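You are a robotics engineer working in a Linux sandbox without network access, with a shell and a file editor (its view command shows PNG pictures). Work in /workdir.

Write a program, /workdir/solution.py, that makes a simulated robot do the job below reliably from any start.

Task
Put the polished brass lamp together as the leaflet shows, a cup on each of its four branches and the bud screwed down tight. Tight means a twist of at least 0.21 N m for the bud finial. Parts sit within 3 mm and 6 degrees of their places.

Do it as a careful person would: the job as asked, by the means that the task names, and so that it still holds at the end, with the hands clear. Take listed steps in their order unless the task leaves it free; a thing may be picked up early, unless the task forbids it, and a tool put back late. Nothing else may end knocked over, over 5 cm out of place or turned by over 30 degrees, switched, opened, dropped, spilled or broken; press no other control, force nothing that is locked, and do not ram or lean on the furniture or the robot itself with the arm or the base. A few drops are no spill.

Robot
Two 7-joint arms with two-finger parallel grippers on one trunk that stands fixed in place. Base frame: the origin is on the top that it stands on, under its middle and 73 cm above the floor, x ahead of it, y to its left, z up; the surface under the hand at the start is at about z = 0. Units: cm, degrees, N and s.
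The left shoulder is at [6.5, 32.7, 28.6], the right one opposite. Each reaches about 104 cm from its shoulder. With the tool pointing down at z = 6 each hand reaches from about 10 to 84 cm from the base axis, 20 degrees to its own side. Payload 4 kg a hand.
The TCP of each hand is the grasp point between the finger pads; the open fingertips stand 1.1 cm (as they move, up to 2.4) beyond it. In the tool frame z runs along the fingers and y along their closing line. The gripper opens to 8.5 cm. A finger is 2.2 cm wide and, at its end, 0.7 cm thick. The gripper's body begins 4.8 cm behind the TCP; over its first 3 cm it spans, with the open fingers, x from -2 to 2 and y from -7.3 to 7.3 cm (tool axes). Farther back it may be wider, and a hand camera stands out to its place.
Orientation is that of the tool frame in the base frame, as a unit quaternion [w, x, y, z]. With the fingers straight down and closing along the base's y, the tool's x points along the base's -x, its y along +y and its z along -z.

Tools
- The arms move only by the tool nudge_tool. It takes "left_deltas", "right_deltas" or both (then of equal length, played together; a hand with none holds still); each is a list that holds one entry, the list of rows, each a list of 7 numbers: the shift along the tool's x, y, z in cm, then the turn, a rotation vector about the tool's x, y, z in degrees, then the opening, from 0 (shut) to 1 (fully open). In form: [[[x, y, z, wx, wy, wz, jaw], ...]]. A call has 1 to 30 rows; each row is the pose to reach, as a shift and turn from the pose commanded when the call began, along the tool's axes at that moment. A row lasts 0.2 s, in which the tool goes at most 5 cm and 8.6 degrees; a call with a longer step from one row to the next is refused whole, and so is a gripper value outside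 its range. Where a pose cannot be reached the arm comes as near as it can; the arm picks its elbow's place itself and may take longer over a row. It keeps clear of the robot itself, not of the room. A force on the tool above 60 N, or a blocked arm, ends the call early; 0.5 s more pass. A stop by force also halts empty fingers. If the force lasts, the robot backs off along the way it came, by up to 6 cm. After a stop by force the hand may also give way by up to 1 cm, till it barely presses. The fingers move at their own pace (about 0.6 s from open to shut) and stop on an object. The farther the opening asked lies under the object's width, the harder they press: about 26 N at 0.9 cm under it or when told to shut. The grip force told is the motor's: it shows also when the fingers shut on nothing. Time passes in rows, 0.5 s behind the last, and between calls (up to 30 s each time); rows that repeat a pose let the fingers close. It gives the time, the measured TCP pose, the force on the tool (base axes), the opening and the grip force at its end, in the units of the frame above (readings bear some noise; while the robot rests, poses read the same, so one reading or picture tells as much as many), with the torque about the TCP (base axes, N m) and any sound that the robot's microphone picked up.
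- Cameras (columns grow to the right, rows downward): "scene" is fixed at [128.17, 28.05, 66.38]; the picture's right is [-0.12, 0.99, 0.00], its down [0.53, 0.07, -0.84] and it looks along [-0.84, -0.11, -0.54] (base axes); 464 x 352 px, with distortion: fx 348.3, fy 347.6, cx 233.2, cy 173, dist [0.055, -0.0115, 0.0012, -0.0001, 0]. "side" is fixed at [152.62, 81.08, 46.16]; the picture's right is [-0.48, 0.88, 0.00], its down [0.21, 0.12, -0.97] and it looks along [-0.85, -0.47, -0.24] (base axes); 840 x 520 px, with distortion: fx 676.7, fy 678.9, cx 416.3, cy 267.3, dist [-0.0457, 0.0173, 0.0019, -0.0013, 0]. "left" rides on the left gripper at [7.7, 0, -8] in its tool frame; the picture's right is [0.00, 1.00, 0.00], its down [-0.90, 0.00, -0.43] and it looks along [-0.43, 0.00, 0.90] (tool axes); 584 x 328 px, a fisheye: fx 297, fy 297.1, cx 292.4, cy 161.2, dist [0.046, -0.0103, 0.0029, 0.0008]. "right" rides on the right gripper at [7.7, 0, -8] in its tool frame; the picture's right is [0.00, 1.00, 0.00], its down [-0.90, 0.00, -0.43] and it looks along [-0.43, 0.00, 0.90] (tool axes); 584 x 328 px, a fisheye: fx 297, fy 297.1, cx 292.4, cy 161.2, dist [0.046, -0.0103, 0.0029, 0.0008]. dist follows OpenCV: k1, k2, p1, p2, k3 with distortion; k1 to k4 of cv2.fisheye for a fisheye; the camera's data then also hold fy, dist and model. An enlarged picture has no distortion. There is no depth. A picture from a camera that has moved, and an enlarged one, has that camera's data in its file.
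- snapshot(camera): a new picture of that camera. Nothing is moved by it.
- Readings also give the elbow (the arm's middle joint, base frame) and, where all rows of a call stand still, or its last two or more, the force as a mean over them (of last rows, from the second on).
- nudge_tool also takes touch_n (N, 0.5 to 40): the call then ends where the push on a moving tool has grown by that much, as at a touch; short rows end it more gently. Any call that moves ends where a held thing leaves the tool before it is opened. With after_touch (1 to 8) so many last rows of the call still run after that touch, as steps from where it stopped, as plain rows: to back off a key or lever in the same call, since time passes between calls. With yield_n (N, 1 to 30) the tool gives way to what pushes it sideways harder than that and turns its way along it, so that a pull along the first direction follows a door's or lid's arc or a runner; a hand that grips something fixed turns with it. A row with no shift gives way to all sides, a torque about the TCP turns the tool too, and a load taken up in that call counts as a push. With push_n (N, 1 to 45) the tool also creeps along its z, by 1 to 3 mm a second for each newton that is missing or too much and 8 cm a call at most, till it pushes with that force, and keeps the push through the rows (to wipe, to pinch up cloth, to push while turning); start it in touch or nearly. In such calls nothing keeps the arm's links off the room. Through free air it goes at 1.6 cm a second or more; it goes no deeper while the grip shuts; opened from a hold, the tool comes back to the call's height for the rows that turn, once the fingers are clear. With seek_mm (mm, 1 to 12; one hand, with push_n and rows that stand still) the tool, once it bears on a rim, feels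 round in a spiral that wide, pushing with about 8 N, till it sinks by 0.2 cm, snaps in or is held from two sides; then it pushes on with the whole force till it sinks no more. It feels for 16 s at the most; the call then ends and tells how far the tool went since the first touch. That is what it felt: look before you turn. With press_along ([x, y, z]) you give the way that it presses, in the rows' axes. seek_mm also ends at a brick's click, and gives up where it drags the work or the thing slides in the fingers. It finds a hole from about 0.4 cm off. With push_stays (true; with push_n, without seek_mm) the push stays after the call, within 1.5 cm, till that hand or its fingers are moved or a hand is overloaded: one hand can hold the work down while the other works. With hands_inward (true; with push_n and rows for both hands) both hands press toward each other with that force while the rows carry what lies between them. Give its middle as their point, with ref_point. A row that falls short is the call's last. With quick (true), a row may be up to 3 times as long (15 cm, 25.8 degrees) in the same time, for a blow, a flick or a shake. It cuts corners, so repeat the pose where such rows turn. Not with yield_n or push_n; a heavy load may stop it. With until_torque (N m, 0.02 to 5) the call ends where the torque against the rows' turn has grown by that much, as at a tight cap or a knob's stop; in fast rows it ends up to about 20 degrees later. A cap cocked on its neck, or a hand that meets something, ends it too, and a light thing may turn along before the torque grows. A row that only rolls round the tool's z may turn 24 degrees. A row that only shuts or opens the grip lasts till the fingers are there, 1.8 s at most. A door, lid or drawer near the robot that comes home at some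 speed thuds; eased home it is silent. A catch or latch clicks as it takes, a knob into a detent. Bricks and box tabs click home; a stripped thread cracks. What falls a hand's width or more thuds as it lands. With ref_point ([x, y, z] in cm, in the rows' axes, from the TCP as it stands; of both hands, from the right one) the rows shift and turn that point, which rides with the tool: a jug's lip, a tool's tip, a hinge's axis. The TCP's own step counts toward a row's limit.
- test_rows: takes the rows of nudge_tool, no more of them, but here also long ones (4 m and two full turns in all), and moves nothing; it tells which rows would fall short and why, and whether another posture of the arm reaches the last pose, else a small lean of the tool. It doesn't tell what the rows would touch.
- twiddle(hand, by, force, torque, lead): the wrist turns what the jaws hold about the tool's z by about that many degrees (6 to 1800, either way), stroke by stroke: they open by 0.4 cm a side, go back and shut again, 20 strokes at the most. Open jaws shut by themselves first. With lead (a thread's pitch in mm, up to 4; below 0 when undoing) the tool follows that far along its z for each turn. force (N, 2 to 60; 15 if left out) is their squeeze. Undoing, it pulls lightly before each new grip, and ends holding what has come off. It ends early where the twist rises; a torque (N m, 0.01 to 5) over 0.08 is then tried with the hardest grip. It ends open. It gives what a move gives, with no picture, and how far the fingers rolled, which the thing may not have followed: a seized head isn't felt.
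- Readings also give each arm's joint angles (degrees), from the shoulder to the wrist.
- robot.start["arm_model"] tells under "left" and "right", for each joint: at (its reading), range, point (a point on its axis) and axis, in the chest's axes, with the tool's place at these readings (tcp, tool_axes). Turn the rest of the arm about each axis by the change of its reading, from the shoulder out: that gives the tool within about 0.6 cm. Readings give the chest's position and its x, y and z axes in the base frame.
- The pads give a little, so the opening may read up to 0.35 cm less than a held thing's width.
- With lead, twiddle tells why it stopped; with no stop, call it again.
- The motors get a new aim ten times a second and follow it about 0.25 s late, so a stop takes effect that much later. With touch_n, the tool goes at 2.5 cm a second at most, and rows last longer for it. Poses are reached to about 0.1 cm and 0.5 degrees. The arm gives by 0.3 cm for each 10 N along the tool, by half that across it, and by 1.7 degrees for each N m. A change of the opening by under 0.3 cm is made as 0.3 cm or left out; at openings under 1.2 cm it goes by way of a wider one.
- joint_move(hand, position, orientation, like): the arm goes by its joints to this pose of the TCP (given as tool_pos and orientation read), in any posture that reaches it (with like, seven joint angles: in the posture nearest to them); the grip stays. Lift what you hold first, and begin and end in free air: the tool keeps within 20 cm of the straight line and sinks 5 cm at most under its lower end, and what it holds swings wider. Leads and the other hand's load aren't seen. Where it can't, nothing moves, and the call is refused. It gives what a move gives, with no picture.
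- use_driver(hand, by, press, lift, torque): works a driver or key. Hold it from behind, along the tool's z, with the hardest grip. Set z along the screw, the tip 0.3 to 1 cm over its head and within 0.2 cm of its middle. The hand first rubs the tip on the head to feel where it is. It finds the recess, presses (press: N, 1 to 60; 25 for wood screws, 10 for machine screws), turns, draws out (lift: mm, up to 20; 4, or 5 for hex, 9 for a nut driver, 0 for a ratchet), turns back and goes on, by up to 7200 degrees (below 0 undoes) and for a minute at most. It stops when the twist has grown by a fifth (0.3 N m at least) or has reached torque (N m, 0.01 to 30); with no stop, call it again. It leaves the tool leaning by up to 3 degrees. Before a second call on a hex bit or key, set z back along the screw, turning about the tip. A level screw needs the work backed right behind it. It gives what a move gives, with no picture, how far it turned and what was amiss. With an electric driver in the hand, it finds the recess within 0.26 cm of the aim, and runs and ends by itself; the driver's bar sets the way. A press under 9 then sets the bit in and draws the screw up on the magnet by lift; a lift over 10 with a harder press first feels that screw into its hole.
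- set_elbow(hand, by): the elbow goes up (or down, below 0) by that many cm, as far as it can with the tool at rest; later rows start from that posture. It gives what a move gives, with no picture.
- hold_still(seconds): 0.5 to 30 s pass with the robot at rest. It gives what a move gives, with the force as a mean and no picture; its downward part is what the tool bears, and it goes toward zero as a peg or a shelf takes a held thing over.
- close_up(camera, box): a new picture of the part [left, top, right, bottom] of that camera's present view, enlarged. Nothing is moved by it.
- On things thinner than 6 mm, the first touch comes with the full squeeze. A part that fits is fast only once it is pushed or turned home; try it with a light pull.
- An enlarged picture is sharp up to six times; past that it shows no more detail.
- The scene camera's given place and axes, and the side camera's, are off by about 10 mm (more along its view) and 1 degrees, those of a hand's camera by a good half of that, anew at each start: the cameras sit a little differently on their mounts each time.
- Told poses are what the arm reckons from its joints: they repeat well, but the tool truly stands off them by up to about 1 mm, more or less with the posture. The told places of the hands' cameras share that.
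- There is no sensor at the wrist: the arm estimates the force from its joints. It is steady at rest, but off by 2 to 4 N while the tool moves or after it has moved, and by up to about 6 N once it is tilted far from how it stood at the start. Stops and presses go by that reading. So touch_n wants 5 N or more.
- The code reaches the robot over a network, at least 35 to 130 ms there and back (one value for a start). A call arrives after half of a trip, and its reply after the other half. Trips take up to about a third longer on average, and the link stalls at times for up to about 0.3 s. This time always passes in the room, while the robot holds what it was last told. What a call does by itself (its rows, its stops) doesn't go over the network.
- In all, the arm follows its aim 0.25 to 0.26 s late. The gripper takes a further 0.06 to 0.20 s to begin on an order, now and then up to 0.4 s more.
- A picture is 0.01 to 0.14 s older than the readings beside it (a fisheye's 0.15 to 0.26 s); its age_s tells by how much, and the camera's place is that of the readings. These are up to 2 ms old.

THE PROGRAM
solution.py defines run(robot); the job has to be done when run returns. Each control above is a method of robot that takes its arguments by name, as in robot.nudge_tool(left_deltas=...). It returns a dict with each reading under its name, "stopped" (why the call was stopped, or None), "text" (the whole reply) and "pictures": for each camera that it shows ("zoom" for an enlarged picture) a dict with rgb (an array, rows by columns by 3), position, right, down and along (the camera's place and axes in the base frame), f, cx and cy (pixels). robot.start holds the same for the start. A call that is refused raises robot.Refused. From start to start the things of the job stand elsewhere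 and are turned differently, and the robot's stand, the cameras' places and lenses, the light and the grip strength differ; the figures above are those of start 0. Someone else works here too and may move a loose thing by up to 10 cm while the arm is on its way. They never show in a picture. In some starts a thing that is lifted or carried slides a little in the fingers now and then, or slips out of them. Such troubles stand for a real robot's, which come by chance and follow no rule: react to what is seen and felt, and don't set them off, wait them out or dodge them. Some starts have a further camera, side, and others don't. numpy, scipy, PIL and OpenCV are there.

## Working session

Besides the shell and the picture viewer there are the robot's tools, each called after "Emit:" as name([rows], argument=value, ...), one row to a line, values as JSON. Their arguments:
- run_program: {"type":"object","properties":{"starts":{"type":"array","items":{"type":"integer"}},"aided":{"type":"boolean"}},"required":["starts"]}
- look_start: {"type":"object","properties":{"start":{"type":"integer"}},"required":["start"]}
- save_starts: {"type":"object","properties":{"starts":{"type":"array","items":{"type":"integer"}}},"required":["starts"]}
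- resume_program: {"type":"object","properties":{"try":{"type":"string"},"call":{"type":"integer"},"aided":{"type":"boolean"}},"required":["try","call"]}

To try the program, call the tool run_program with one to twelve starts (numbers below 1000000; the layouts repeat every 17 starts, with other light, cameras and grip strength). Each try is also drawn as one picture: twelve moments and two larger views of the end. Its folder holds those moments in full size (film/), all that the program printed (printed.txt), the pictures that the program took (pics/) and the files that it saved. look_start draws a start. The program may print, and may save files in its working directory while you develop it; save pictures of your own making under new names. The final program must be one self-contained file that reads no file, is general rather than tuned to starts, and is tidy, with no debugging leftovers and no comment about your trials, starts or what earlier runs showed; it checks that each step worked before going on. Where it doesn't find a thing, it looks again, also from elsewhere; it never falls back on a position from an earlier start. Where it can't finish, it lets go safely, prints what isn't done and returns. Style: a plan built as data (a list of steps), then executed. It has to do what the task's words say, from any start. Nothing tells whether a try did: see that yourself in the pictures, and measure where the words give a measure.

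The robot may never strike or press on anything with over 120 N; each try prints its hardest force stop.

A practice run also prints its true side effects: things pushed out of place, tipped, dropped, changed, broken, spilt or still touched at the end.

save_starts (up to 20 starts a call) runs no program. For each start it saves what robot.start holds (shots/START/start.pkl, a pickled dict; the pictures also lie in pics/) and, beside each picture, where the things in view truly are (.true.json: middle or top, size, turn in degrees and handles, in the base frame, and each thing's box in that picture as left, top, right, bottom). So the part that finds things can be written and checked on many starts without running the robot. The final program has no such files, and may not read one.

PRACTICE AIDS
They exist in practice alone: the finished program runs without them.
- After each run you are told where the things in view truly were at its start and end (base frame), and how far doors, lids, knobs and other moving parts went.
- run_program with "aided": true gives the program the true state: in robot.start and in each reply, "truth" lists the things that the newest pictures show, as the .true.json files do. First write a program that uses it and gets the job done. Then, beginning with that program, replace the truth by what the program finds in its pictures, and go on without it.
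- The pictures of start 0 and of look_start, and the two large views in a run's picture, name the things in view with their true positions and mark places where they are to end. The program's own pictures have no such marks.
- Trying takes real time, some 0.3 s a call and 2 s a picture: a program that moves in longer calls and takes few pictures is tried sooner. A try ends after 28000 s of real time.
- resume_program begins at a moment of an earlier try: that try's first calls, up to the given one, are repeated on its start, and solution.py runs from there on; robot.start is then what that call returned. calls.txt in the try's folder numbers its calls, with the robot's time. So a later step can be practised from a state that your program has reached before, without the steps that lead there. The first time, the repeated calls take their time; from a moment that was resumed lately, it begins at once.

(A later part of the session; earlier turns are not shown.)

```bash
cd /workdir; cat src/h_find.py src/i_survey.py
```

```text
# -------------------------------------------------------------------------------------------------- finding

FLAT = (2, 2, 0.02, 0.1, 0.1, 8)     # the leeway of a thing that stands on the table
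WIDE = (2.5, 1.6, 1, 0.6, 0.35)


def chart(view, layer, height, low, size, cell):
    """A layer of a view as it would lie on a level plane; columns run along x and rows along y."""
    plane = np.array([(cell, 0, low[0]), (0, cell, low[1]), (0, 0, height), (0, 0, 1)])
    lens = np.array([(view.f, 0, view.centre[0]), (0, view.f, view.centre[1]), (0, 0, 1)])
    return cv2.warpPerspective(layer, lens @ (inverse(view.pose) @ plane)[:3], tuple(map(int, size)),
                               flags=cv2.WARP_INVERSE_MAP | cv2.INTER_LINEAR)


class Overhead:
    """The table from above: how often the views show wood, red, white or brass at each spot."""
    CELL = 0.5

    def __init__(self, views):
        size, self.votes = (WORKSPACE[1] - WORKSPACE[0])[:2] / self.CELL, 0
        for view in views:
            red, green, blue = tints(view.rgb)
            white = (abs(green) < 0.12) & (abs(blue) < 0.15) & (red > 150)
            layers = [(abs(green + 0.33) < 0.14) & (abs(blue + 0.3) < 0.14) & (red > 45),
                      (blue - green > 0.45) & (red > 50), white, (blue < -0.55) & (red > 45)]
            self.votes += chart(view, np.dstack(layers).astype(np.float32), 0.8, WORKSPACE[0], size, self.CELL)

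    def places(self, shape, worth, yaws, depth=np.inf):
        """Likely poses, the best first, of a footprint whose colours have this worth, and the opposite around it."""
        values = np.float32(self.votes @ worth / (self.votes @ np.abs(worth) + 0.5))
        steps = np.arange(-60, 61) * self.CELL
        grid, found = np.dstack([*np.meshgrid(steps, steps), np.full((121, 121), 0.15)]), []
        for yaw in yaws:
            points = apply(turn(-yaw * Z), grid)
            distance = shape.distance(points)
            inside, around = ((low < distance) & (distance <= high) & (points[..., 0] < depth)
                              for low, high in ((-np.inf, 0.05), (0.5, 3)))
            scores = cv2.filter2D(values, -1, np.float32(inside / inside.sum() - around / around.sum()),
                                  borderType=cv2.BORDER_CONSTANT)
            _, score, _, cell = cv2.minMaxLoc(scores)
            found.append((score, shift(WORKSPACE[0] + np.r_[cell, 0] * self.CELL) @ turn(yaw * Z)))
        return [pose for score, pose in sorted(found, key=lambda entry: -entry[0]) if score > 0.6]

    def table(self):
        """The outline of the table, as far as it was seen."""
        wood = cv2.morphologyEx(np.uint8(self.votes[..., 0] > 0.5), cv2.MORPH_OPEN, np.ones((9, 9), np.uint8))
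        largest = max(cv2.findContours(wood, cv2.RETR_EXTERNAL, cv2.CHAIN_APPROX_SIMPLE)[0], key=cv2.contourArea)
        return Outline(cv2.convexHull(largest)[:, 0] * self.CELL + WORKSPACE[0, :2])

    def clear(self, thing):
        """Count what a thing covers as bare table."""
        y, x = np.indices(self.votes.shape[:2]) * self.CELL
        self.votes[thing.distance(WORKSPACE[0] + np.dstack([x, y, 0 * x + 0.15])) < 1] = (1, 0, 0, 0)


def seeing(views, thing):
    return [view for view in views if view.holds(view.pixels(thing.middle), -thing.shape.radius * 5)]


def find_fixtures(views, screens):
    """The foot, the leaflet and the boards, as far as the views show them, and the table's outline."""
    plan, found = Overhead(views), []
    for shape, worth, yaws, depth in ((FOOT, (-1, -1, 0, 1), [0], np.inf), (LEAFLET, (-1, -1, 1, 0), range(0, 360, 4), 6),
                                      (PARTS_BOARD, (-1, 1, 0, 0), range(0, 180, 4), np.inf),
                                      (BRANCH_BOARD, (-1, 1, 0, 0), range(0, 360, 4), np.inf)):
        fits = [fit(seeing(views, Thing(shape, pose)), shape, pose, FLAT, WIDE, screens + found)
                for pose in plan.places(shape, np.array(worth), yaws, depth)[:4]]
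        if fits:
            found.append(Thing(shape, best(fits)[0]))
            plan.clear(found[-1])
    return found, plan.table()


@lru_cache
def resting(shape):
    """The ways in which a part may rest, the steady ones first, as lists of poses that differ in their yaw alone."""
    if shape is BRANCH:
        ways = [turn(90 * X), turn(-90 * X), turn(11.3 * Y), turn(65 * X), turn(-65 * X), turn(180 * X)]
    else:
        ways = [turn(tilt * Y) for tilt in (0, LYING[shape], 180)]
    ways = [shift(-apply(way, shape.middle) * (1, 1, 0) - apply(way, shape.skin)[:, 2].min() * Z) @ way for way in ways]
    if shape is BRANCH:
        ways.append(shift((-shape.middle[0], 0, 1.8)))      # in its holder
    return [[turn(yaw * Z) @ way for yaw in range(0, 360 if shape is BRANCH or abs(way[2, 2]) < 0.99
                                                  else 90 if shape is HUB else 1, 15)] for way in ways]


class Sighting:
    """One view as it would lie just above the table: 1 where it shows brass, -1 for bare ground, else 0."""
    CELL, HEIGHT = 0.2, 1.5

    def __init__(self, view, low, size, screens):
        red, green, blue = tints(view.rgb)
        brass = brassy(view.rgb)
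        values = np.float32(brass * np.where(blue < -0.2, 1, 0.5) - (1 - brass) * ((green < -0.17) & (red > 25)))
        shape, relative = view.fingers
        for shape, relative in [(shape, relative), *((t.shape, inverse(view.pose) @ t.pose) for t in screens)]:
            for piece in shape.pieces[shape in (PARTS_BOARD, BRANCH_BOARD):]:
                points = apply(relative, piece.skin)
                if np.any(points[:, 2] > 3):
                    hull = cv2.convexHull(np.int32(view.project(points[points[:, 2] > 3])))
                    cv2.fillConvexPoly(values, hull, 0)
                    cv2.polylines(values, [hull], True, 0, 7)
        self.view, self.eye, self.low = view, view.pose[:3, 3], low
        self.values = chart(view, values, self.HEIGHT, low, size, self.CELL)

    def cells(self, points):
        flat = points + (points - self.eye) * (points[..., 2:] - self.HEIGHT) / (self.eye[2] - points[..., 2:])
        return np.rint((flat[..., :2] - self.low) / self.CELL).astype(int)

    def stencil(self, shape, pose):
        """The cells that a part covers, and the corner at which this patch begins."""
        cells = self.cells(apply(pose, shape.skin))
        corner = cells.min(0) - 2
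        patch = np.zeros((cells.max(0) - corner + 3)[::-1], np.uint8)
        patch[cells[:, 1] - corner[1], cells[:, 0] - corner[0]] = 1
        return cv2.morphologyEx(patch, cv2.MORPH_CLOSE, np.ones((2, 2), np.uint8)), corner

    def window(self, corner, size):
        return cv2.warpAffine(self.values, np.c_[np.eye(2), -corner], tuple(map(int, size)), flags=cv2.INTER_NEAREST)

    def gains(self, shape, pose, span):
        """The brass less the bare ground that a part would cover, in square cm, for shifts of so many cells."""
        patch, corner = self.stencil(shape, pose)
        window = self.window(corner - span, np.add(patch.shape[::-1], 2 * span))
        return cv2.matchTemplate(window, np.float32(patch), cv2.TM_CCORR) * self.CELL ** 2

    def erase(self, shape, pose):
        patch, corner = self.stencil(shape, pose)
        mask = cv2.warpAffine(cv2.dilate(patch, np.ones((4, 4), np.uint8)), np.c_[np.eye(2), corner],
                              self.values.shape[::-1], flags=cv2.INTER_NEAREST)
        self.values[mask > 0] = 0


def explain(sightings, spot, shapes, screens):
    """For each kind of part that might be the brass at this spot: its score, its pose and its edges' support."""
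    guesses = []
    for shape in shapes:
        span = int(shape.radius / Sighting.CELL)
        for way in resting(shape):
            tried = []
            for pose in way:
                pose = shift(spot) @ pose
                _, gain, _, cell = cv2.minMaxLoc(sum(sighting.gains(shape, pose, span) for sighting in sightings))
                tried.append((gain, shape, shift(np.r_[np.subtract(cell, span), 0] * Sighting.CELL) @ pose))
            tried.sort(key=lambda entry: -entry[0])
            guesses += [tried[0], *[entry for entry in tried if angle(entry[2][:3, 0], tried[0][2][:3, 0]) > 50][:1]]
    guesses.sort(key=lambda entry: -entry[0])
    most, views, found = guesses[0][0], [s.view for s in sightings], {}
    for gain, shape, pose in guesses[:14]:
        if gain > max(0.6 * most, 1):
            pose, support = fit(views, shape, pose, (0.6, 0.6, 0.4, 12, 12, 12), COARSE, screens)
            pose = by_sockets(views, pose, screens) if shape is HUB else pose
            score = sum(s.gains(shape, pose, 0)[0, 0] for s in sightings) / most + 2 * support
            score -= 0.35 * (pose[2, 2] < -0.9)     # a part seldom stands on its head
            if score > found.get(shape, [0])[0]:
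                found[shape] = score, pose, support
    return found


def find_parts(views, scene, wanted, screens, middle=WORKSPACE.mean(0), size=np.ptp(WORKSPACE, axis=0)):
    """Those of the wanted parts that the views show in a region, behind or beside the screens."""
    cell, found = Sighting.CELL, []
    low, size = middle[:2] - size[:2] / 2, (size[:2] / cell).astype(int)
    sightings = [Sighting(view, low, size, screens) for view in views]
    y, x = np.indices(size[::-1]) * cell + low[::-1, None, None]
    steep = [np.hypot(x - s.eye[0], y - s.eye[1]) < 1.4 * s.eye[2] for s in sightings]
    untried = scene.table.distance(x, y) < 0
    for _ in range(2 * len(wanted) + 8):
        brass = untried * cv2.GaussianBlur(sum(near * ramp(cv2.blur(s.values, (2, 2)), 0.3, 1)
                                               for s, near in zip(sightings, steep)), (0, 0), 0.5 / cell)
        _, strength, _, (i, j) = cv2.minMaxLoc(brass)
        if strength < 0.3:
            break
        spot = np.array([x[j, i], y[j, i], 0])
        spot[2] = scene.ground(spot)[0]
        worth = [near[j, i] * abs(s.window(np.array([i, j]) - 15, (30, 30))).mean() / np.linalg.norm(s.eye - spot)
                 for s, near in zip(sightings, steep)]
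        clearest = [sightings[k] for k in np.argsort(worth)[::-1][:4] if worth[k] > 0.2 * max(worth)]
        kinds = explain(clearest, spot, dict.fromkeys(wanted), screens) if clearest else {}
        kinds = {shape: entry for shape, entry in kinds.items() if entry[2] > 0.22}
        untried &= np.hypot(x - spot[0], y - spot[1]) > 1.2
        if kinds:
            found.append({shape: (score * min(strength, 1.2), pose, len(clearest) > 1 and support > 0.35)
                          for shape, (score, pose, support) in kinds.items()})
            shape = max(kinds, key=lambda kind: kinds[kind][0])
            for sighting in sightings:
                sighting.erase(shape, kinds[shape][1])
    scores = np.array([[kinds.get(shape, [0])[0] for shape in wanted] for kinds in found]).reshape(-1, len(wanted))
    chosen = [(wanted[k], *found[n][wanted[k]]) for n, k in zip(*linear_sum_assignment(scores, maximize=True))
              if scores[n, k] > 0]
    return [Thing(shape, scene.rested(shape, pose), sure=plain and pose[2, 2] > 0.95) for shape, _, pose, plain in chosen]
# --------------------------------------------------------------------------------------------------- survey

# Where the left camera stands and what it looks at; the right one does the same in the mirror.
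STATIONS = [((52, 28, 55), (58, 30, 0)), ((32, 32, 55), (24, 32, 0)), ((30, 14, 55), (-4, 14, 0))]
FURTHER = [((45, 0, 55), (50, -5, 0)), ((40, 55, 55), (45, 60, 0)), ((25, 58, 55), (0, 55, 0)),
           ((62, 10, 50), (30, 10, 0)), ((65, 35, 55), (80, 35, 0))]


def look_over(hand, stations):
    """Wide views from those of the stations that the hand can reach."""
    views = []
    for station in stations:
        eye, target = np.multiply(station, (1, hand.arm.outward, 1))
        hand.other.park()
        if hand.visit([hand.looking(target, eye - target, np.linalg.norm(eye - target), X)]):
            views.append(hand.panorama())
    return views


def viewpoints(hand, target, slants, distance=31, pans=(0,), screens=()):
    """Poses of the tool, in front of the post, from which its camera has a free view of the target."""
    tools = np.array([hand.looking(target, bearing(azimuth, slant), distance, bearing(azimuth + roll, 90) + 0.1 * Z, pan)
                      for azimuth, slant, roll, pan in product(range(0, 360, 20), slants, range(90, 271, 45), pans)])
    rays = np.linspace((tools @ hand.camera)[:, :3, 3], target, int(distance / 2) + 1, axis=1)
    rays = np.concatenate([rays, np.full((*rays.shape[:2], 1), 2)], axis=-1)
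    inward = (tools[:, :3, 3] - WRIST * tools[:, :3, 2] - hand.arm.shoulder) * (1, -hand.arm.outward, 0)
    return tools[(clearance(rays[:, :-5], hand.scene.things()) > 0) & (clearance(rays[:, :-3], screens) > 0)
                 & (inward[:, 0] > 0.4 * inward[:, 1])]


def parallax(hand, tools, target, eye):
    """The angles at the target between an eye and the hand's camera at each pose of the tool."""
    return angle((tools @ hand.camera)[..., :3, 3] - target, eye - target)


def look_around(hand, target, count, slants=(25, 45)):
    """Views of a place from sides and with rolls that differ as much as the arm allows."""
    hand.other.park()
    tools, views = viewpoints(hand, target, slants), []
    likeness = np.zeros(len(tools))
    while len(views) < count and hand.visit(tools, likeness):
        views.append(hand.look(target, 30))
        likeness += 6 * ramp(parallax(hand, tools, target, hand.eye), 45, 15)
        if count > 2:
            likeness += 4 * ramp(angle(tools[:, :3, 0], hand.pose[:3, 0]), 70, 0)
    return views


def sight_pads(hand, views):
    """Where the middles of the open fingers' pads are in the camera's frame."""
    own, tool = [view for view in views if view.hand is hand], inverse(hand.camera @ hand.mount)

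    def attempt(start):
        x, support = adjust(lambda x: [(view, PADS, tool @ twist(x + start), []) for view in own], ASKEW, NEAR + FINE)
        return tool @ twist(x + start), support

    return apply(best(attempt(np.r_[0.25 * way, 0, 0, 0]) for way in (0 * Y, Y, -Y, Z, -Z))[0], PAD_MIDDLES)


def calibrate(views, foot, hands):
    """Correct the cameras' mounts and the foot's place so that they suit the views. Tells whether the views agree."""
    axis, showing = np.array([Z, 19 * Z]), [view for view in views if view.holds(view.pixels(foot.pose[:3, 3]))]
    fits = [(view, *fit([view], FOOT, foot.pose, (1.5, 1.5, 1.5, 2, 2, 0.1), WIDE + NEAR)) for view in showing]
    seen = [(view, apply(inverse(view.pose) @ pose, axis)) for view, pose, support in fits if support > 0.33]

    def misfits(x, pads):
        """The misfits of the foot's axis in each view, of the pads and of the mounts, in units of their leeway."""
        mounts = dict(zip(hands, (twist(x[:6]), twist(x[6:12]))))
        return np.concatenate([
            *((apply(inverse(view.told @ mounts[view.hand]), axis + x[12:] @ (X, Y)) - points) / (0.1, 0.1, 0.3)
              for view, points in seen),
            *((apply(inverse(hand.camera @ mounts[hand]), PAD_MIDDLES) - points) / (0.02, 0.02, 0.05)
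              for hand, points in zip(hands, pads)),
            x[:12].reshape(4, 3) / (0.6, 0.6, 0.9)])

    def solve(x, pads):
        x = least_squares(lambda x: misfits(x, pads).ravel(), x, loss="soft_l1", f_scale=2).x
        hands[0].mount, hands[1].mount, foot.pose = twist(x[:6]), twist(x[6:12]), shift(x[12:] @ (X, Y))
        return x

    x = solve(np.r_[np.zeros(12), foot.pose[:2, 3]], [])
    x = solve(x, [sight_pads(hand, views) for hand in hands])
    agreeing = np.sum(abs(misfits(x, [])[:2 * len(seen)]).reshape(-1, 6).max(1) < 5)
    log('      calibrated', agreeing, len(seen), len(showing), x.round(2))  #DEV
    foot.sure = bool(seen) and seen[-1][0] is views[-1]
    return agreeing >= max(len(showing) - 2, 8)


def inspect(hands, target, slants=(20, 35)):
    """Two views of a place, by the empty hand that gets there most easily."""
    def awkwardness(hand):
        costs = hand.postures(viewpoints(hand, target, slants), [*hand.scene.things(), hand.other.parked()])[1]
        return np.minimum(np.sort(costs)[:30], 9).mean() - (abs(hand.posture - hand.home).max() > 12)

    hand = min((hand for hand in hands if not hand.held), key=awkwardness)
    hand.prepare(OPEN)
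    return look_around(hand, target, 2, slants)


def review(hands, point):
    """Look closely at the loose parts around a point and find them anew. Tells whether they were all there."""
    scene, target, held = hands[0].scene, point * (1, 1, 0) + 2 * Z, [hand.held for hand in hands]
    near = [part for part in scene.loose if np.linalg.norm(part.middle - target) < 11 and part not in held]
    views = inspect(hands, target)
    found = find_parts(views, scene, [part.shape for part in near], scene.things(*near), target, np.full(2, 32))
    if len(found) < len(near) or len(views) < 2:
        return False
    for part in found:
        part.sure = part.sure or np.linalg.norm(part.middle - target) < 9
    scene.loose = [part for part in scene.loose if part not in near] + found
    return True


def follow_crown(views, scene, hub):
    """Correct how the hub with its branches is turned. Tells whether they were seen."""
    crown, screens = merged(hub, hub.riders), scene.things(hub, *hub.riders, *scene.fixtures)
    pose, support = best(fit(views, crown, hub.pose @ turn(yaw * Z), (0.1, 0.1, 0.05, 0.3, 0.3, 6), COARSE, screens)
                         for yaw in range(-40, 48, 8))
    log('      crown', untwist(inverse(hub.pose) @ pose).round(2), 'support %.2f' % support, 'v', views[-1].n)  #DEV
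    if support > SEEN:
        hub.move(pose if hub.riders else by_sockets(views, pose, screens))
    return support > SEEN


def find_lamp(hands):
    """Find the lamp anew, from above its height."""
    scene, foot = hands[0].scene, hands[0].scene.lamp[0]
    for hand in hands:
        hand.rise(36)
    scene.floor, column, views = HIGH, merged(foot, foot.riders), []
    for stations in (STATIONS[1:] + FURTHER[:1], FURTHER[1:]):
        views += [view for hand in hands if not hand.held for view in look_over(hand, stations)]
        starts = [foot.pose, *(Overhead(views).places(FOOT, np.array([-1, -1, 0, 1]), [0]) if views else [])]
        pose, support = best(fit(seeing(views, Thing(FOOT, start)), column, start, FLAT, WIDE + NEAR[1:], scene.stand)
                             for start in starts)
        log('      lamp support %.2f' % support, _pp(pose))  #DEV
        if support > 0.8 * SEEN:
            foot.move(pose)
            scene.floor, foot.sure = LOW, True
            for hub in foot.riders[1:2]:
                foot.sure = follow_crown(inspect(hands, hub.middle, (35, 50)), scene, hub)
            return
    raise Trouble("the lamp was not found again")


def get_bearings(hands):
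    """Find the table, the foot, the leaflet and the boards, and how the cameras sit. Gives the views."""
    scene, views = hands[0].scene, []
    for hand in hands:
        hand.mount = np.eye(4)
        hand.rise(36)
    scene.floor = HIGH
    for stations in (STATIONS, FURTHER):
        views += [view for hand in hands for view in look_over(hand, stations)]
        found, scene.table = find_fixtures(views, scene.stand)
        if len(found) == 4:
            break
    else:
        raise Trouble("the foot, the leaflet and the boards were not all found")
    foot = found[0]
    scene.lamp, scene.fixtures, scene.floor = [foot], found[1:], FOOT.height
    for thing in found:
        thing.berth = 2
    views += [view for hand in hands[::-1] for view in look_around(hand, apply(foot.pose, 11 * Z), 4)]
    if not any(calibrate(views, foot, hands) for _ in range(2)):
        raise Trouble("the views of the foot do not agree")
    for thing, berth in zip(found, (BERTH, BERTH, GRAZE, GRAZE)):
        thing.berth = berth
    for thing in scene.fixtures:
        thing.pose, _ = fit(seeing(views[:-8], thing), thing.shape, thing.pose, FLAT, WIDE[1:] + NEAR[1:2],
                            scene.things(thing))
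    return views


def find_loose(hands, wanted, views=()):
    """Find the parts that are still wanted. If some are missing, look from further places and doubt the rest."""
    scene, views, held = hands[0].scene, list(views), [hand.held for hand in hands if hand.held]
    for stations in ([] if views else STATIONS, FURTHER):
        views += [view for hand in hands if not hand.held for view in look_over(hand, stations)]
        found = find_parts(views, scene, wanted, scene.things(*scene.loose))
        scene.loose = held + found
        if len(found) == len(wanted):
            return
    scene.lamp[0].sure = False
    for thing, again in product(scene.fixtures, find_fixtures(views, scene.stand)[0]):
        if again.shape is thing.shape and np.linalg.norm(again.middle - thing.middle) > 1:
            thing.pose = again.pose
```

```bash
cd /workdir; cat src/j_plan.py
```

```text
# ------------------------------------------------------------------------------------------------- gripping

BACK, RISE = 8.0, 7.0       # how far a hand comes in along its fingers, and how far it lifts a part
# Turned parts are gripped at these heights and widths, the first of them for choice.
BANDS = {STOUT: [(2.07, 4.25)], HUB: [(1.25, 5.8)], SLIM: [(3.95, 2.6), (2.3, 2.3)], DISH: [(1.5, 2.2)],
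         BUD: [(1.2, 3.05), (3.1, 2.3)], CUP: [(2.45, 4.3), (0.1, 2.4)]}
# A branch that lies flat is gripped by its edges: x, z, the slope of the closing line, the width, and the cost.
EDGES = [(0, -1, 0, 1.02, 0), (4.79, 1.23, -79, 4.06, 1), (5.4, 1.84, -42.5, 4.75, 1.5), (5.87, 1.27, 40, 5.18, 2),
         (3.8, 2.46, -43, 1.57, 2), (7.3, 2.3, 0, 1.78, 4)]


@dataclass(eq=False)
class Grip:
    """The tool's pose in a part's frame, the widths of the shut and the open fingers, and what the grip is good for."""
    tool: np.ndarray
    width: float
    opening: float
    cost: float
    final: bool
    slack: float = 0.0      # how far it may cut into the berths of things


def pinches(shape, point, closing, toward, width, leans, cost, final=-1, depths=(1.5, 0.9, 0.55)):
    """Grips about a point, the fingers pointing one way or leaning from it; up to the final lean they may seat it."""
    upright = frame(np.column_stack([np.cross(closing, toward), closing, toward]))
    for lean, depth, offset in product(leans, depths, (0, 0.45, -0.45)):
        tool = shift(point) @ turn(lean * closing) @ upright @ shift((offset, 0, depth - fingertip(width)))
        skin = apply(inverse(tool), shape.skin[::3])
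        if fingers(round(width + 0.25, 1)).distance(skin).min() < 0 or skin[abs(skin[:, 0]) < 2.5, 2].min() < -4.2:
            continue
        for play, flip in product((0.8, 0.35), (0, 180)):
            opening = round(width + 2 * play, 1)
            if fingers(opening).distance(np.concatenate([skin, skin + Z, skin + 2 * Z])).min() > 0.12:
                camera_below = (tool @ turn(flip * Z))[2, 0] < -0.4 and abs(lean) <= final
                drawbacks = (abs(lean - leans[0]) / 40 + 2.5 * (1 - depth / depths[0]) + abs(offset) + 3 * (0.8 - play)
                             + 1.5 * camera_below)
                yield Grip(tool @ turn(flip * Z), width, opening, cost + drawbacks, abs(lean) <= final)


@lru_cache
def grips(shape):
    found = []
    if shape is BRANCH:
        for x, z, cost in ((2.2, 1.5, 0), (3.5, 1.3, 1)):
            found += pinches(shape, (x, 0, z), Y, -Z, 0.7, (20, 0, 10, 35, 50, 70, 90, -20, -45), cost, 90)
        found += pinches(shape, (5.3, 0, -0.2), Y, -Z, 0.7, (0, 20, -20, 45, -45, 70, -70), 1, depths=(0.9,))
        for side, (x, z, slope, width, cost) in product((1, -1), EDGES):
            found += pinches(shape, (x, 0, z), apply(turn(-slope * Y), X), side * Y, width, (0, 15, -15, 30, -30), cost,
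                             depths=(0.5, 0.3, 0.15))
        return found
    leans = (50, 40, 60, 75, 90, 0, 20) if shape in (STOUT, HUB) else (0, 15, 30, 45, 60, 70, 80, 90, 105)
    for rank, (height, width) in enumerate(BANDS[shape]):
        found += pinches(shape, height * Z, Y, -Z, width, (*leans, 120, 135), 3 * rank,
                         105 if shape is BUD else -1 if rank else 90, (1.5, 0.9, 0.55, 0.3))
    return found


def alike(shape, pose):
    """The poses in which a part fills the same room; for a turned one, the first has its y level."""
    if shape is BRANCH:
        return pose[None]
    level = np.degrees(np.arctan2(pose[2, 1], pose[2, 0])) if pose[2, 2] < 0.999 else 0
    return np.array([pose @ turn((level + spin) * Z) for spin in range(0, 360, 15)])


def stances(hand, contacts, grip, rise, obstacles):
    """Where the hand can come in open to each pose and go up shut, or the other way about.

    Gives, for both flips of the wrist, the cost and the postures at the outer and at the upper end.
    """
    costs, ends = np.full((len(contacts), 2), np.inf), np.zeros((2, len(contacts), 2, 7))
    live, room = np.flatnonzero(contacts[:, 2, 2] < 0.3), np.full(len(contacts), 0.6)
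    path = [(shift(up * Z), np.eye(4), grip.width) for up in np.linspace(0, rise, int(rise / 2.5) + 1)]
    path[1:1] = [(np.eye(4), shift(-back * Z), grip.opening) for back in (0, 1.5, 4, BACK)]
    for before, after, width in path:
        tools, spheres = before @ contacts[live] @ after, hand_spheres(round(width, 1))
        room[live] = np.minimum(room[live], hand_gaps(tools, spheres, obstacles, GRAZE, 0.6).min(0))
        live = live[room[live] >= -grip.slack]
        if not len(live):
            return costs, ends
    postures, strain = hand.arm.solve(np.array([contacts[live] @ shift(-BACK * Z), shift(rise * Z) @ contacts[live],
                                                contacts[live]]))
    strain = np.where(np.ptp(postures, axis=0).max(-1) < 50, strain.max(0), np.inf).reshape(len(live), 2, -1)
    postures = postures.reshape(3, len(live), 2, -1, 7)
    for swivel in np.argsort(strain, axis=-1).transpose(2, 0, 1)[:4]:
        n, flip = np.nonzero(np.isinf(costs[live]) & np.isfinite(np.take_along_axis(strain, swivel[..., None], -1)[..., 0]))
        if len(n):
            clear = hand.arm.link_gaps(postures[:, n, flip, swivel[n, flip]], obstacles, GRAZE).min((0, 1)) > 1
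            n, flip = n[clear], flip[clear]
            costs[live[n], flip] = strain[n, flip, swivel[n, flip]] + 3 * (0.6 - room[live[n]])
            ends[:, live[n], flip] = postures[:2, n, flip, swivel[n, flip]]
    return costs, ends


@dataclass
class Stance:
    """One way for a hand to use a grip: the part's pose, and the arm's postures behind the grip and above it."""
    hand: Hand
    grip: Grip
    pose: np.ndarray
    outer: np.ndarray
    upper: np.ndarray
    cost: float

    @property
    def contact(self):
        return self.pose @ self.grip.tool


class Reach:
    """How a hand can use each of some grips on a part at each of some poses, with either flip of its wrist."""

    def __init__(self, hand, poses, choice, rise, without=None, alone=True):
        obstacles = hand.scene.things(without, hand.held, hand.other.held) + [hand.other.parked()] * alone
        self.hand, self.poses, self.grips = hand, np.array(poses), list(choice)
        costs, ends = np.full((len(choice), len(poses), 2), np.inf), np.zeros((2, len(choice), len(poses), 2, 7))
        for size in {(grip.width, grip.opening) for grip in choice}:
            group = [k for k, grip in enumerate(choice) if (grip.width, grip.opening) == size]
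            contacts = self.poses @ np.array([choice[k].tool for k in group])[:, None]
            cost, end = stances(hand, contacts.reshape(-1, 4, 4), choice[group[0]], rise, obstacles)
            costs[group], ends[:, group] = cost.reshape(len(group), -1, 2), end.reshape(2, len(group), -1, 2, 7)
        self.costs = costs.reshape(len(choice), 2 * len(poses))
        self.outer, self.upper = ends.reshape(2, len(choice), 2 * len(poses), 7)

    def feasible(self):
        return [grip for grip, costs in zip(self.grips, self.costs) if np.isfinite(costs).any()]

    def onward(self, grip, postures):
        """The least cost of carrying the part to one of the poses, from each of the postures."""
        if grip not in self.grips:
            return np.full(len(postures), np.inf)
        k = self.grips.index(grip)
        return np.min(self.costs[k] + cdist(postures, self.upper[k], "chebyshev") / 60, axis=1)

    def ranked(self, extra=0):
        """The stances, the cheapest first, with extra costs by grip and by pose and flip."""
        costs = self.costs + extra
        for k, n in zip(*np.unravel_index(np.argsort(costs, axis=None), costs.shape)):
            if np.isfinite(costs[k, n]):
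                yield Stance(self.hand, self.grips[k], self.poses[n // 2], self.outer[k, n], self.upper[k, n], costs[k, n])

    def nearest(self, extra=0):
        """The stances, ranked also by their grips and by the way to them, with extra costs by pose."""
        return self.ranked(np.repeat(extra + np.zeros(len(self.poses)), 2) + abs(self.upper - self.hand.posture).max(-1) / 60
                           + np.reshape([grip.cost for grip in self.grips], (-1, 1)))


@lru_cache(maxsize=None)
def compatible(giving, taking):
    """Whether one hand can come in and grip a part while the other holds it, and the first can then draw back."""
    def hand(grip, back):
        return placed(grip.tool @ shift(-back * Z), hand_spheres(grip.opening))

    return all(clearance(hand(taking, come), [Balls(hand(giving, go), 0.3)]) >= 0
               for come, go in ((0, 0), (2, 0), (5, 0), (0, 2), (0, 5)))


def free_spots(scene, part):
    """Level places with room for a part and the fingers around it, the handiest first."""
    spots = np.array([(x, y, 0) for x, y in product(np.arange(12, 70, 3.0), np.arange(-54, 55, 3.0))])
    ring = (part.shape.radius + 1) * Lathe.spokes(1, 0.5)
    levels = scene.ground((spots[:, None] + ring).reshape(-1, 3)).reshape(len(spots), -1)
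    spots[:, 2] = levels[:, 0]
    room = np.min([thing.distance(spots + height * Z) for thing, height in product(scene.things(part), (1.2, 4))
                   if thing.shape is not PARTS_BOARD], axis=0) - part.shape.radius
    costs = np.linalg.norm(spots - (42, 0, 0), axis=1) / 10 - np.minimum(room, 10) / 2
    costs[(np.ptp(levels, axis=1) > 0) | (scene.table.distance(*spots.T[:2]) > -9) | (room < 3)] = np.inf
    found = []
    while np.isfinite(costs.min()) and len(found) < 6:
        found.append(spots[costs.argmin()])
        costs[np.linalg.norm(spots - found[-1], axis=1) < 9] = np.inf
    return found


# ------------------------------------------------------------------------------------------------- planning

@dataclass
class Seat:
    """Where a kind of part is to sit on a thing, and how far it goes down from where the two first meet."""
    shape: Shape
    base: Thing
    at: np.ndarray
    depth: float

    @property
    def pose(self):
        return tipped(self.base.pose @ self.at, Z, self.depth * Z)

    @property
    def rise(self):
        """The height above the seat at which the part is clear of the rod's top."""
        return FOOT.height + 3.5 - apply(self.pose, self.shape.corners)[:, 2].min()

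    def offset(self, pose):
        """How far a part at this pose is beside the seat, and how far above it."""
        gap = (pose - self.pose)[:3, 3]
        return np.linalg.norm(gap[:2]), gap[2]

    def matched(self, pose):
        """The seat's pose, turned about its axis like this one if the part is round."""
        x = (inverse(self.pose) @ tipped(pose, Z))[:2, 0]
        return self.pose @ turn(np.degrees(np.arctan2(x[1], x[0])) * (self.shape is not BRANCH) * Z)

    def reach(self, hand, choice):
        return Reach(hand, alike(self.shape, self.pose), [grip for grip in choice if grip.final], self.rise)


def takers(giving, seating):
    """The best few grips with which the other hand can take a part over and then seat it."""
    ranked = sorted(seating.feasible(), key=lambda grip: grip.cost + seating.costs[seating.grips.index(grip)].min())
    return list(islice((grip for grip in ranked if compatible(giving, grip)), 6))


def rests(scene, part, ways):
    """Poses in which the part can be left in free places, and the cost of each."""
    poses = [(shift(spot) @ pose, rank / 2) for rank, spot in enumerate(free_spots(scene, part)) for way in ways
             for yawed in way[::1 if part.shape is BRANCH else 6 if way[0][2, 2] > 0.99 else 2]
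             for pose in alike(part.shape, yawed)]
    return np.array([pose for pose, _ in poses]), np.array([cost for _, cost in poses])


def choose(hands, parts, seat, failed):
    """The part to take next, of some that are alike, and the stance for it; or none.

    It is best to seat the part with the same grip; else it is passed to the other hand, stood upright, or just
    brought into the open. Grips near the poses of the tool that have failed are put last.
    """
    scene, shape = hands[0].scene, parts[0].shape
    takings = [(part, Reach(hand, alike(shape, part.pose), grips(shape), RISE, part))
               for part, hand in product(parts, hands)]

    def usable(hand):
        return list(dict.fromkeys(grip for _, taking in takings if taking.hand is hand for grip in taking.feasible()))

    seating = cache(lambda hand: seat.reach(hand, grips(shape) if shape is BRANCH else usable(hand)))
    standing = cache(lambda hand: Reach(hand, rests(scene, parts[0], resting(shape)[:1])[0][:48], usable(hand), RISE))
    passable = cache(lambda hand, grip: shape is BRANCH and bool(takers(grip, seating(hand.other))))
    tiers = {0: lambda hand, grip, postures: seating(hand).onward(grip, postures),
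             8: lambda hand, grip, postures: 0 if passable(hand, grip) else np.inf,
             12: lambda hand, grip, postures: standing(hand).onward(grip, postures),
             24: lambda hand, grip, postures: 0}
    options = []
    for surcharge, onward in list(tiers.items())[0 if shape is seat.shape else 2:]:
        if any(stance.cost < surcharge + 3 for _, stance in options):
            break
        for part, taking in takings:
            extra = np.full(taking.costs.shape, np.inf)
            for grip in taking.feasible():
                k, contacts = taking.grips.index(grip), np.repeat(taking.poses @ grip.tool, 2, axis=0)
                extra[k] = surcharge + grip.cost + onward(taking.hand, grip, taking.upper[k]) + sum(
                    6 * (abs(contacts - pose)[:, :3] < (0.4, 0.4, 0.4, 1.5)).all((1, 2)) for pose in failed)
            options += [(part, stance) for stance in islice(taking.ranked(extra), 1)]
    return min(options, key=lambda option: option[1].cost, default=None)


def meetings(giver, seat):
    """Where one hand can hold its part out to the other: pairs of its posture and the taker's stance, best first."""
    taker, scene = giver.other, giver.scene
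    seating = seat.reach(taker, grips(seat.shape))
    choice = takers(giver.grip, seating)
    tools = np.array([shift(spot) @ facing(-bearing(azimuth, slant), X) @ turn(roll * Z) for spot, azimuth, slant, roll
                      in product([(48, 0, 24), (44, 16, 26), (44, -16, 26), (36, 0, 36)], range(0, 360, 30), (25, 50, 75),
                                 range(0, 360, 30))])
    postures, costs = giver.postures(tools, scene.things(giver.held))
    fair = np.flatnonzero(costs < 4)
    if not choice or not len(fair):
        return
    taking = Reach(taker, tools[fair] @ giver.hold, choice, 0, giver.held, alone=False)
    extra = [grip.cost + seating.onward(grip, upper) + np.repeat(costs[fair], 2) for grip, upper in zip(choice, taking.upper)]
    for stance in islice(taking.ranked(extra), 200):
        posture = postures[fair[abs(taking.poses - stance.pose).sum((1, 2)).argmin()]]
        held_out = Balls(giver.arm.bulk(posture), 2)
        if clearance(taker.arm.bulk(np.array([stance.outer, stance.upper])), [held_out]).min() > 0:
            yield posture, stance
```

```bash
cd /workdir; cat src/k_skills.py
```

```text
# --------------------------------------------------------------------------------------------------- skills

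# The leeway of a part on the table, in the other hand or on the lamp, in the own fingers, and of what takes a part.
LAID, ALOFT, PINCHED = (0.6, 0.6, 0.15, 3, 3, 12), (0.3, 0.3, 0.3, 4, 4, 4), (0.4, 0.05, 0.4, 1.5, 8, 1.5)
TAKING = {FOOT: (0.2, 0.2, 0.03, 0.2, 0.2, 1), HUB: (0.2, 0.2, 0.05, 0.5, 0.5, 6), BRANCH: (0.3, 0.3, 0.1, 1, 1, 3)}
SLIDING = (0.06, 0.06, 0.4, 1, 1, 2)      # of a part on its seat
HOVER = 1.8     # how high a part is held over the mouth of its seat while it is lined up
HOME = 0.2      # the height above its seat up to which a part counts as home


def glance(hand, thing):
    return hand.look(thing.middle, 2 * thing.shape.radius + 3)


def locate(thing, views, leeway, reaches=COARSE):
    """The pose near the expected one at which the views show a thing, or none."""
    hand = views[-1].hand
    screens = hand.scene.things(thing, *hand.scene.fixtures)
    screens.append(Thing(fingers(round(hand.other.width, 1)), hand.other.pose))
    pose, support = fit(views, thing.shape, thing.pose, leeway, reaches, screens)
    if thing.shape is HUB and not thing.riders and leeway is not ASKEW:
        pose = by_sockets(views, pose, screens)
    log('      locate', thing.shape.name, untwist(inverse(thing.pose) @ pose).round(2), 'support %.2f' % support, 'brass %.2f' % brass_share(views[-1], thing.shape, pose, screens), pose[:3, 3], 'v', views[-1].n)  #DEV
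    return pose if support > SEEN else None


def follow(thing, views, leeway, reaches=COARSE, doubted=None):
    """Correct where a thing is; if the views do not show it there, it (or what it is part of) has to be looked for."""
    pose = locate(thing, views, leeway, reaches)
    if pose is None:
        (doubted or thing).sure = False
        raise Trouble(f"the {thing.shape.name} is not where it was")
    thing.move(pose)


def measure(hand):
    """Find out how the held part sits in the fingers, also if it has slid."""
    part, view = hand.held, glance(hand, hand.held)

    def attempt(x, z, swing):
        start = hand.pose @ twist((x, 0, z, 0, swing, 0)) @ hand.hold
        return fit([view], part.shape, start, PINCHED, COARSE, axes=hand.pose[:3, :3])

    pose, support = attempt(0, 0, 0)
    if support < 0.33 or not close(pose, part.pose, 0.35, 5):
        pose, support = best(attempt(*slid) for slid in product((0, 0.7, -0.7), (0, 0.7, -0.7), (0, 14, -14)))
    log('      measure', part.shape.name, untwist(inverse(hand.pose) @ pose @ inverse(hand.hold)).round(2), 'support %.2f' % support, pose[:3, 3], 'v', view.n)  #DEV
    if support < SEEN:
        raise Trouble(f"the {part.shape.name} is not seen in the fingers")
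    part.pose, hand.hold = pose, inverse(hand.pose) @ pose


def come_in(stance, part, leeway):
    """From behind a part, look and bring the open fingers around it. Gives the part's pose in them."""
    hand, views, tool = stance.hand, [], inverse(part.pose) @ stance.contact
    for back in (3.5, 2.5):
        views.append(glance(hand, part))
        follow(part, views, leeway)
        if leeway is LAID:
            part.pose = hand.scene.rested(part.shape, part.pose)
        if not close(part.pose @ tool, stance.contact, 0.6, 8):
            hand.slide(stance.contact @ shift(-BACK * Z))
            raise Trouble(f"the {part.shape.name} has shifted")
        hand.slide(part.pose @ tool @ shift(-back * Z))
    if not hand.slide(part.pose @ tool, 0.3, touch_n=8):
        part.sure = False
        hand.slide(hand.aim @ shift(-BACK * Z), 1.5)
        raise Trouble(f"the fingers met something on their way to the {part.shape.name}")
    return inverse(tool)


def grasp(stance, part, leeway):
    hand, hold = stance.hand, come_in(stance, part, leeway)
    hand.set_fingers(0)
    hand.grip = stance.grip
    if abs(hand.width - stance.grip.width) > min(0.45, stance.grip.width / 2):
        part.sure = False
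        release(hand)
        raise Trouble(f"the fingers missed the {part.shape.name}")
    hand.held, hand.hold = part, hold


def release(hand):
    """Let go and draw back along the fingers."""
    hand.held = None
    hand.set_fingers(hand.grip.opening)
    hand.slide(hand.aim @ shift(-BACK * Z), 1.5)


def get_behind(stance):
    stance.hand.other.park()
    stance.hand.prepare(stance.grip.opening)
    if not stance.hand.travel(stance.outer):
        raise Trouble(f"the {stance.hand.side} arm has no way to its grip")


def take(stance, part):
    get_behind(stance)
    grasp(stance, part, LAID)
    stance.hand.slide(shift(RISE * Z) @ stance.hand.aim, 1.0)
    measure(stance.hand)


def at_lamp(hands, part, choice, rise):
    """Get behind a part that is on the lamp, for one of these grips. Gives the stance."""
    options = [stance for hand in hands
               for stance in islice(Reach(hand, alike(part.shape, part.pose), choice, rise, part).nearest(), 1)]
    if not options:
        raise Trouble(f"the {part.shape.name} cannot be gripped on the lamp")
    stance = min(options, key=lambda stance: stance.cost)
    get_behind(stance)
    return stance


def take_off(hands, part, seat):
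    """Lift a part that has stuck above its seat off the lamp again."""
    rise = seat.rise - seat.offset(part.pose)[1]
    stance = at_lamp(hands, part, [grip for grip in grips(part.shape) if grip.final], rise)
    grasp(stance, part, ALOFT)
    stance.hand.slide(shift(rise * Z) @ stance.hand.aim, 0.5)


def as_held(hand):
    return [replace(hand.grip, tool=inverse(hand.hold), slack=0.1)]


def lower(hand, level, marks, touch=6, wiggle=0):
    """Lead the held part straight down past a level till it touches, slowly about the marked heights above it."""
    start, poses = hand.aim @ hand.hold, []
    height = start[2, 3] - level
    while height > -0.8:
        height -= 0.1 if any(-0.9 < height - mark < 0.6 for mark in marks) else 0.45
        sway = turn(wiggle * bearing(60 * len(poses), 90))
        poses.append(shift((level + height - start[2, 3]) * Z) @ start @ sway @ inverse(hand.hold))
    hand.glide(poses, touch_n=touch)


def set_down(hand, ways):
    """Leave the held part in a free place, in one of these ways of resting. Tells whether there was one."""
    part, (poses, costs) = hand.held, rests(hand.scene, hand.held, ways)
    stance = len(poses) and hand.reach(Reach(hand, poses, as_held(hand), RISE).nearest(costs), "upper")
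    if not stance:
        return False
    measure(hand)
    hand.slide(shift(2 * Z) @ stance.pose @ inverse(hand.hold))
    lower(hand, stance.pose[2, 3], [0])
    release(hand)
    follow(part, [glance(hand, part)], LAID)
    return True


def put_away(hand):
    """Leave the held part on the table, resting as steadily as the grip allows."""
    shape = hand.held.shape
    if not any(set_down(hand, [way]) for way in resting(shape)[:3]):
        raise Trouble(f"there is no place for the {shape.name}")


def hand_over(giver, seat):
    """Pass the held part to the other hand, in a grip that suits the seat. Tells whether there was a way."""
    taker, part = giver.other, giver.held
    for posture, stance in islice(meetings(giver, seat), 3):
        taker.park()
        if giver.travel(posture):
            measure(giver)
            giver.slide(stance.pose @ inverse(giver.hold))
            taker.prepare(stance.grip.opening)
            if taker.travel(stance.outer):
                grasp(stance, part, ALOFT)
                release(giver)
                giver.park()
                measure(taker)
                return True
    return False


def onlookers(stance, seat):
    """The hands that watch a part go onto its seat, each in its place: the free one from two sides, or the holder."""
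    hand, watcher, spheres = stance.hand, stance.hand.other, hand_spheres(stance.grip.opening)
    path = np.array([stance.contact @ shift(-BACK * Z), *(shift(up * Z) @ stance.contact for up in range(0, 18, 4))])
    claimed = Balls(np.concatenate([*placed(path, spheres), hand.arm.links(stance.outer)]), 3)
    hovering, target = (shift((seat.depth + HOVER) * Z) @ pose for pose in (stance.contact, seat.pose))
    target = target[:3, 3]
    watcher.prepare(OPEN)
    tools = viewpoints(watcher, target, (50, 62, 74), 25, (0, 30, -30), [Balls(placed(hovering, spheres), 0)])
    likeness = 3 * ramp(parallax(watcher, tools, target, (hovering @ hand.camera)[:3, 3]), 70, 20)
    for _ in range(2):
        if watcher.visit(tools, likeness, [claimed]):
            yield watcher
            angles = parallax(watcher, tools, target, watcher.eye)
            likeness = np.where(angles > 35, 6 * ramp(angles, 70, 35), np.inf)
    yield hand


def whole_lamp(hand):
    return hand.look(apply(hand.scene.lamp[0].pose, 12 * Z), 28)


def register(views, base):
    """Correct the pose of views from one place so that they show a thing of the lamp where it is reckoned to be."""
    seen = locate(base, views, ASKEW, NEAR)
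    for view in views if seen is not None else []:
        view.told = base.pose @ inverse(seen) @ view.told
    return views


def line_up(stance, seat):
    """Bring the held part down to just above its seat and see exactly how the two stand. Gives an onlooker."""
    hand, part, foot, eyes = stance.hand, stance.hand.held, stance.hand.scene.lamp[0], onlookers(stance, seat)
    measure(hand)
    eye = next(eyes)
    sights = [[whole_lamp(eye)]]
    follow(foot, sights[0], FLAT, WIDE[2:] + NEAR)
    follow(seat.base, sights[0], TAKING[seat.base.shape], COARSE, foot)
    if not Reach(hand, [seat.matched(part.pose)], as_held(hand), seat.rise).feasible():
        raise Trouble(f"the {part.shape.name} or the lamp has shifted")
    hand.slide(shift((seat.depth + HOVER) * Z) @ seat.matched(part.pose) @ inverse(hand.hold))
    measure(hand)
    sights[0].append(eye.look(part.pose[:3, 3], 12))
    sights += [[whole_lamp(second), second.look(part.pose[:3, 3], 12)] for second in islice(eyes, 1)]
    follow(seat.base, sum(sights, []), TAKING[seat.base.shape], NEAR, foot)
    pose = locate(part, [view for views in sights for view in register(views, seat.base)], ALOFT)
    if pose is not None:
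        part.pose, hand.hold = pose, inverse(hand.pose) @ pose
    return eye


def is_home(part, seat, eye):
    """Whether an onlooker, or else the hand that holds it, sees the part down on its seat."""
    pose = locate(part, register([whole_lamp(eye)], seat.base), SLIDING)
    if pose is None and eye.other.held:
        measure(eye.other)
        pose = part.pose
    log('      home?', pose is not None and np.round(seat.offset(pose), 2))  #DEV
    return pose is not None and seat.offset(pose)[0] < 0.35 and -0.4 < seat.offset(pose)[1] < HOME


def insert(hand, seat, eye):
    """Lower the held part home from above its seat, feeling for the way in if it stands on the rim."""
    part, goal = hand.held, seat.matched(hand.held.pose)

    def height():
        return seat.offset(part.pose)[1]

    for aside in (0 * X, *(0.2 * bearing(azimuth, 90) for azimuth in (0, 180, 60, 240, 120, 300))):
        hand.settle(shift(aside + (seat.depth + 0.7) * Z) @ goal)
        lower(hand, goal[2, 3], [seat.depth, 0])
        log('      short %.2f' % height())  #DEV
        if height() < seat.depth - 0.3:
            break
    else:
        raise Trouble(f"the {part.shape.name} did not find its way in")
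    for touch, wiggle in ((12, 0), (12, 1), (16, 1.5)):
        if height() < 0.5 and is_home(part, seat, eye):
            return
        lower(hand, goal[2, 3], [height(), 0], touch, wiggle)
        log('      pushed %.2f' % height())  #DEV
    if not is_home(part, seat, eye):
        raise Trouble(f"the {part.shape.name} did not go home")


def put_on(hand, seat):
    """Put the held part on its seat and let go. Tells whether the grip allows it."""
    part, foot, seating = hand.held, hand.scene.lamp[0], seat.reach(hand, as_held(hand))
    square_to_post = np.cos(4 * np.radians(angle(seating.poses[:, :3, 0], foot.pose[:3, 3] * (1, 1, 0)))) + 1
    hand.other.park()
    stance = hand.reach(seating.nearest(3 * square_to_post * (part.shape is HUB)), "upper")
    if not stance:
        return False
    try:
        eye = line_up(stance, seat)
        insert(hand, seat, eye)
    except Trouble:
        hand.slide(shift((seat.rise - seat.offset(part.pose)[1]) * Z) @ hand.aim if hand.held
                   else hand.aim @ shift(-BACK * Z), 0.5)
        raise
    release(hand)
    part.pose = seat.matched(part.pose)
    part.sure = is_home(part, seat, eye)
    hand.other.park()
    if not part.sure:
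        raise Trouble(f"the {part.shape.name} is not seen on its seat")
    return True


def screw_down(hands, bud, torque):
    """Turn the bud from above till it stands firm against more than the torque. Tells whether it did."""
    upright = [grip for grip in grips(BUD) if grip.tool[2, 2] < -0.999 and abs(grip.tool[0, 3]) < 0.1]
    stance = at_lamp(hands, bud, [grip for grip in upright if grip.width > 3], 0)
    hand, firm = stance.hand, False
    come_in(stance, bud, ALOFT)
    hand.grip = stance.grip
    for margin in (1.45, 1.45, 1.45, 1.45, 1.45, 1.3, 1.3, 1.2, 1.2):       # less, should the fingers slip
        rolled, stopped = hand.twiddle(1800, margin * torque)
        if firm := stopped and rolled < 20:
            hand.twiddle(10, 1.8 * torque)
            break
    hand.opening = stance.grip.opening
    hand.slide(hand.aim @ shift(-BACK * Z), 1.5)
    return firm
```

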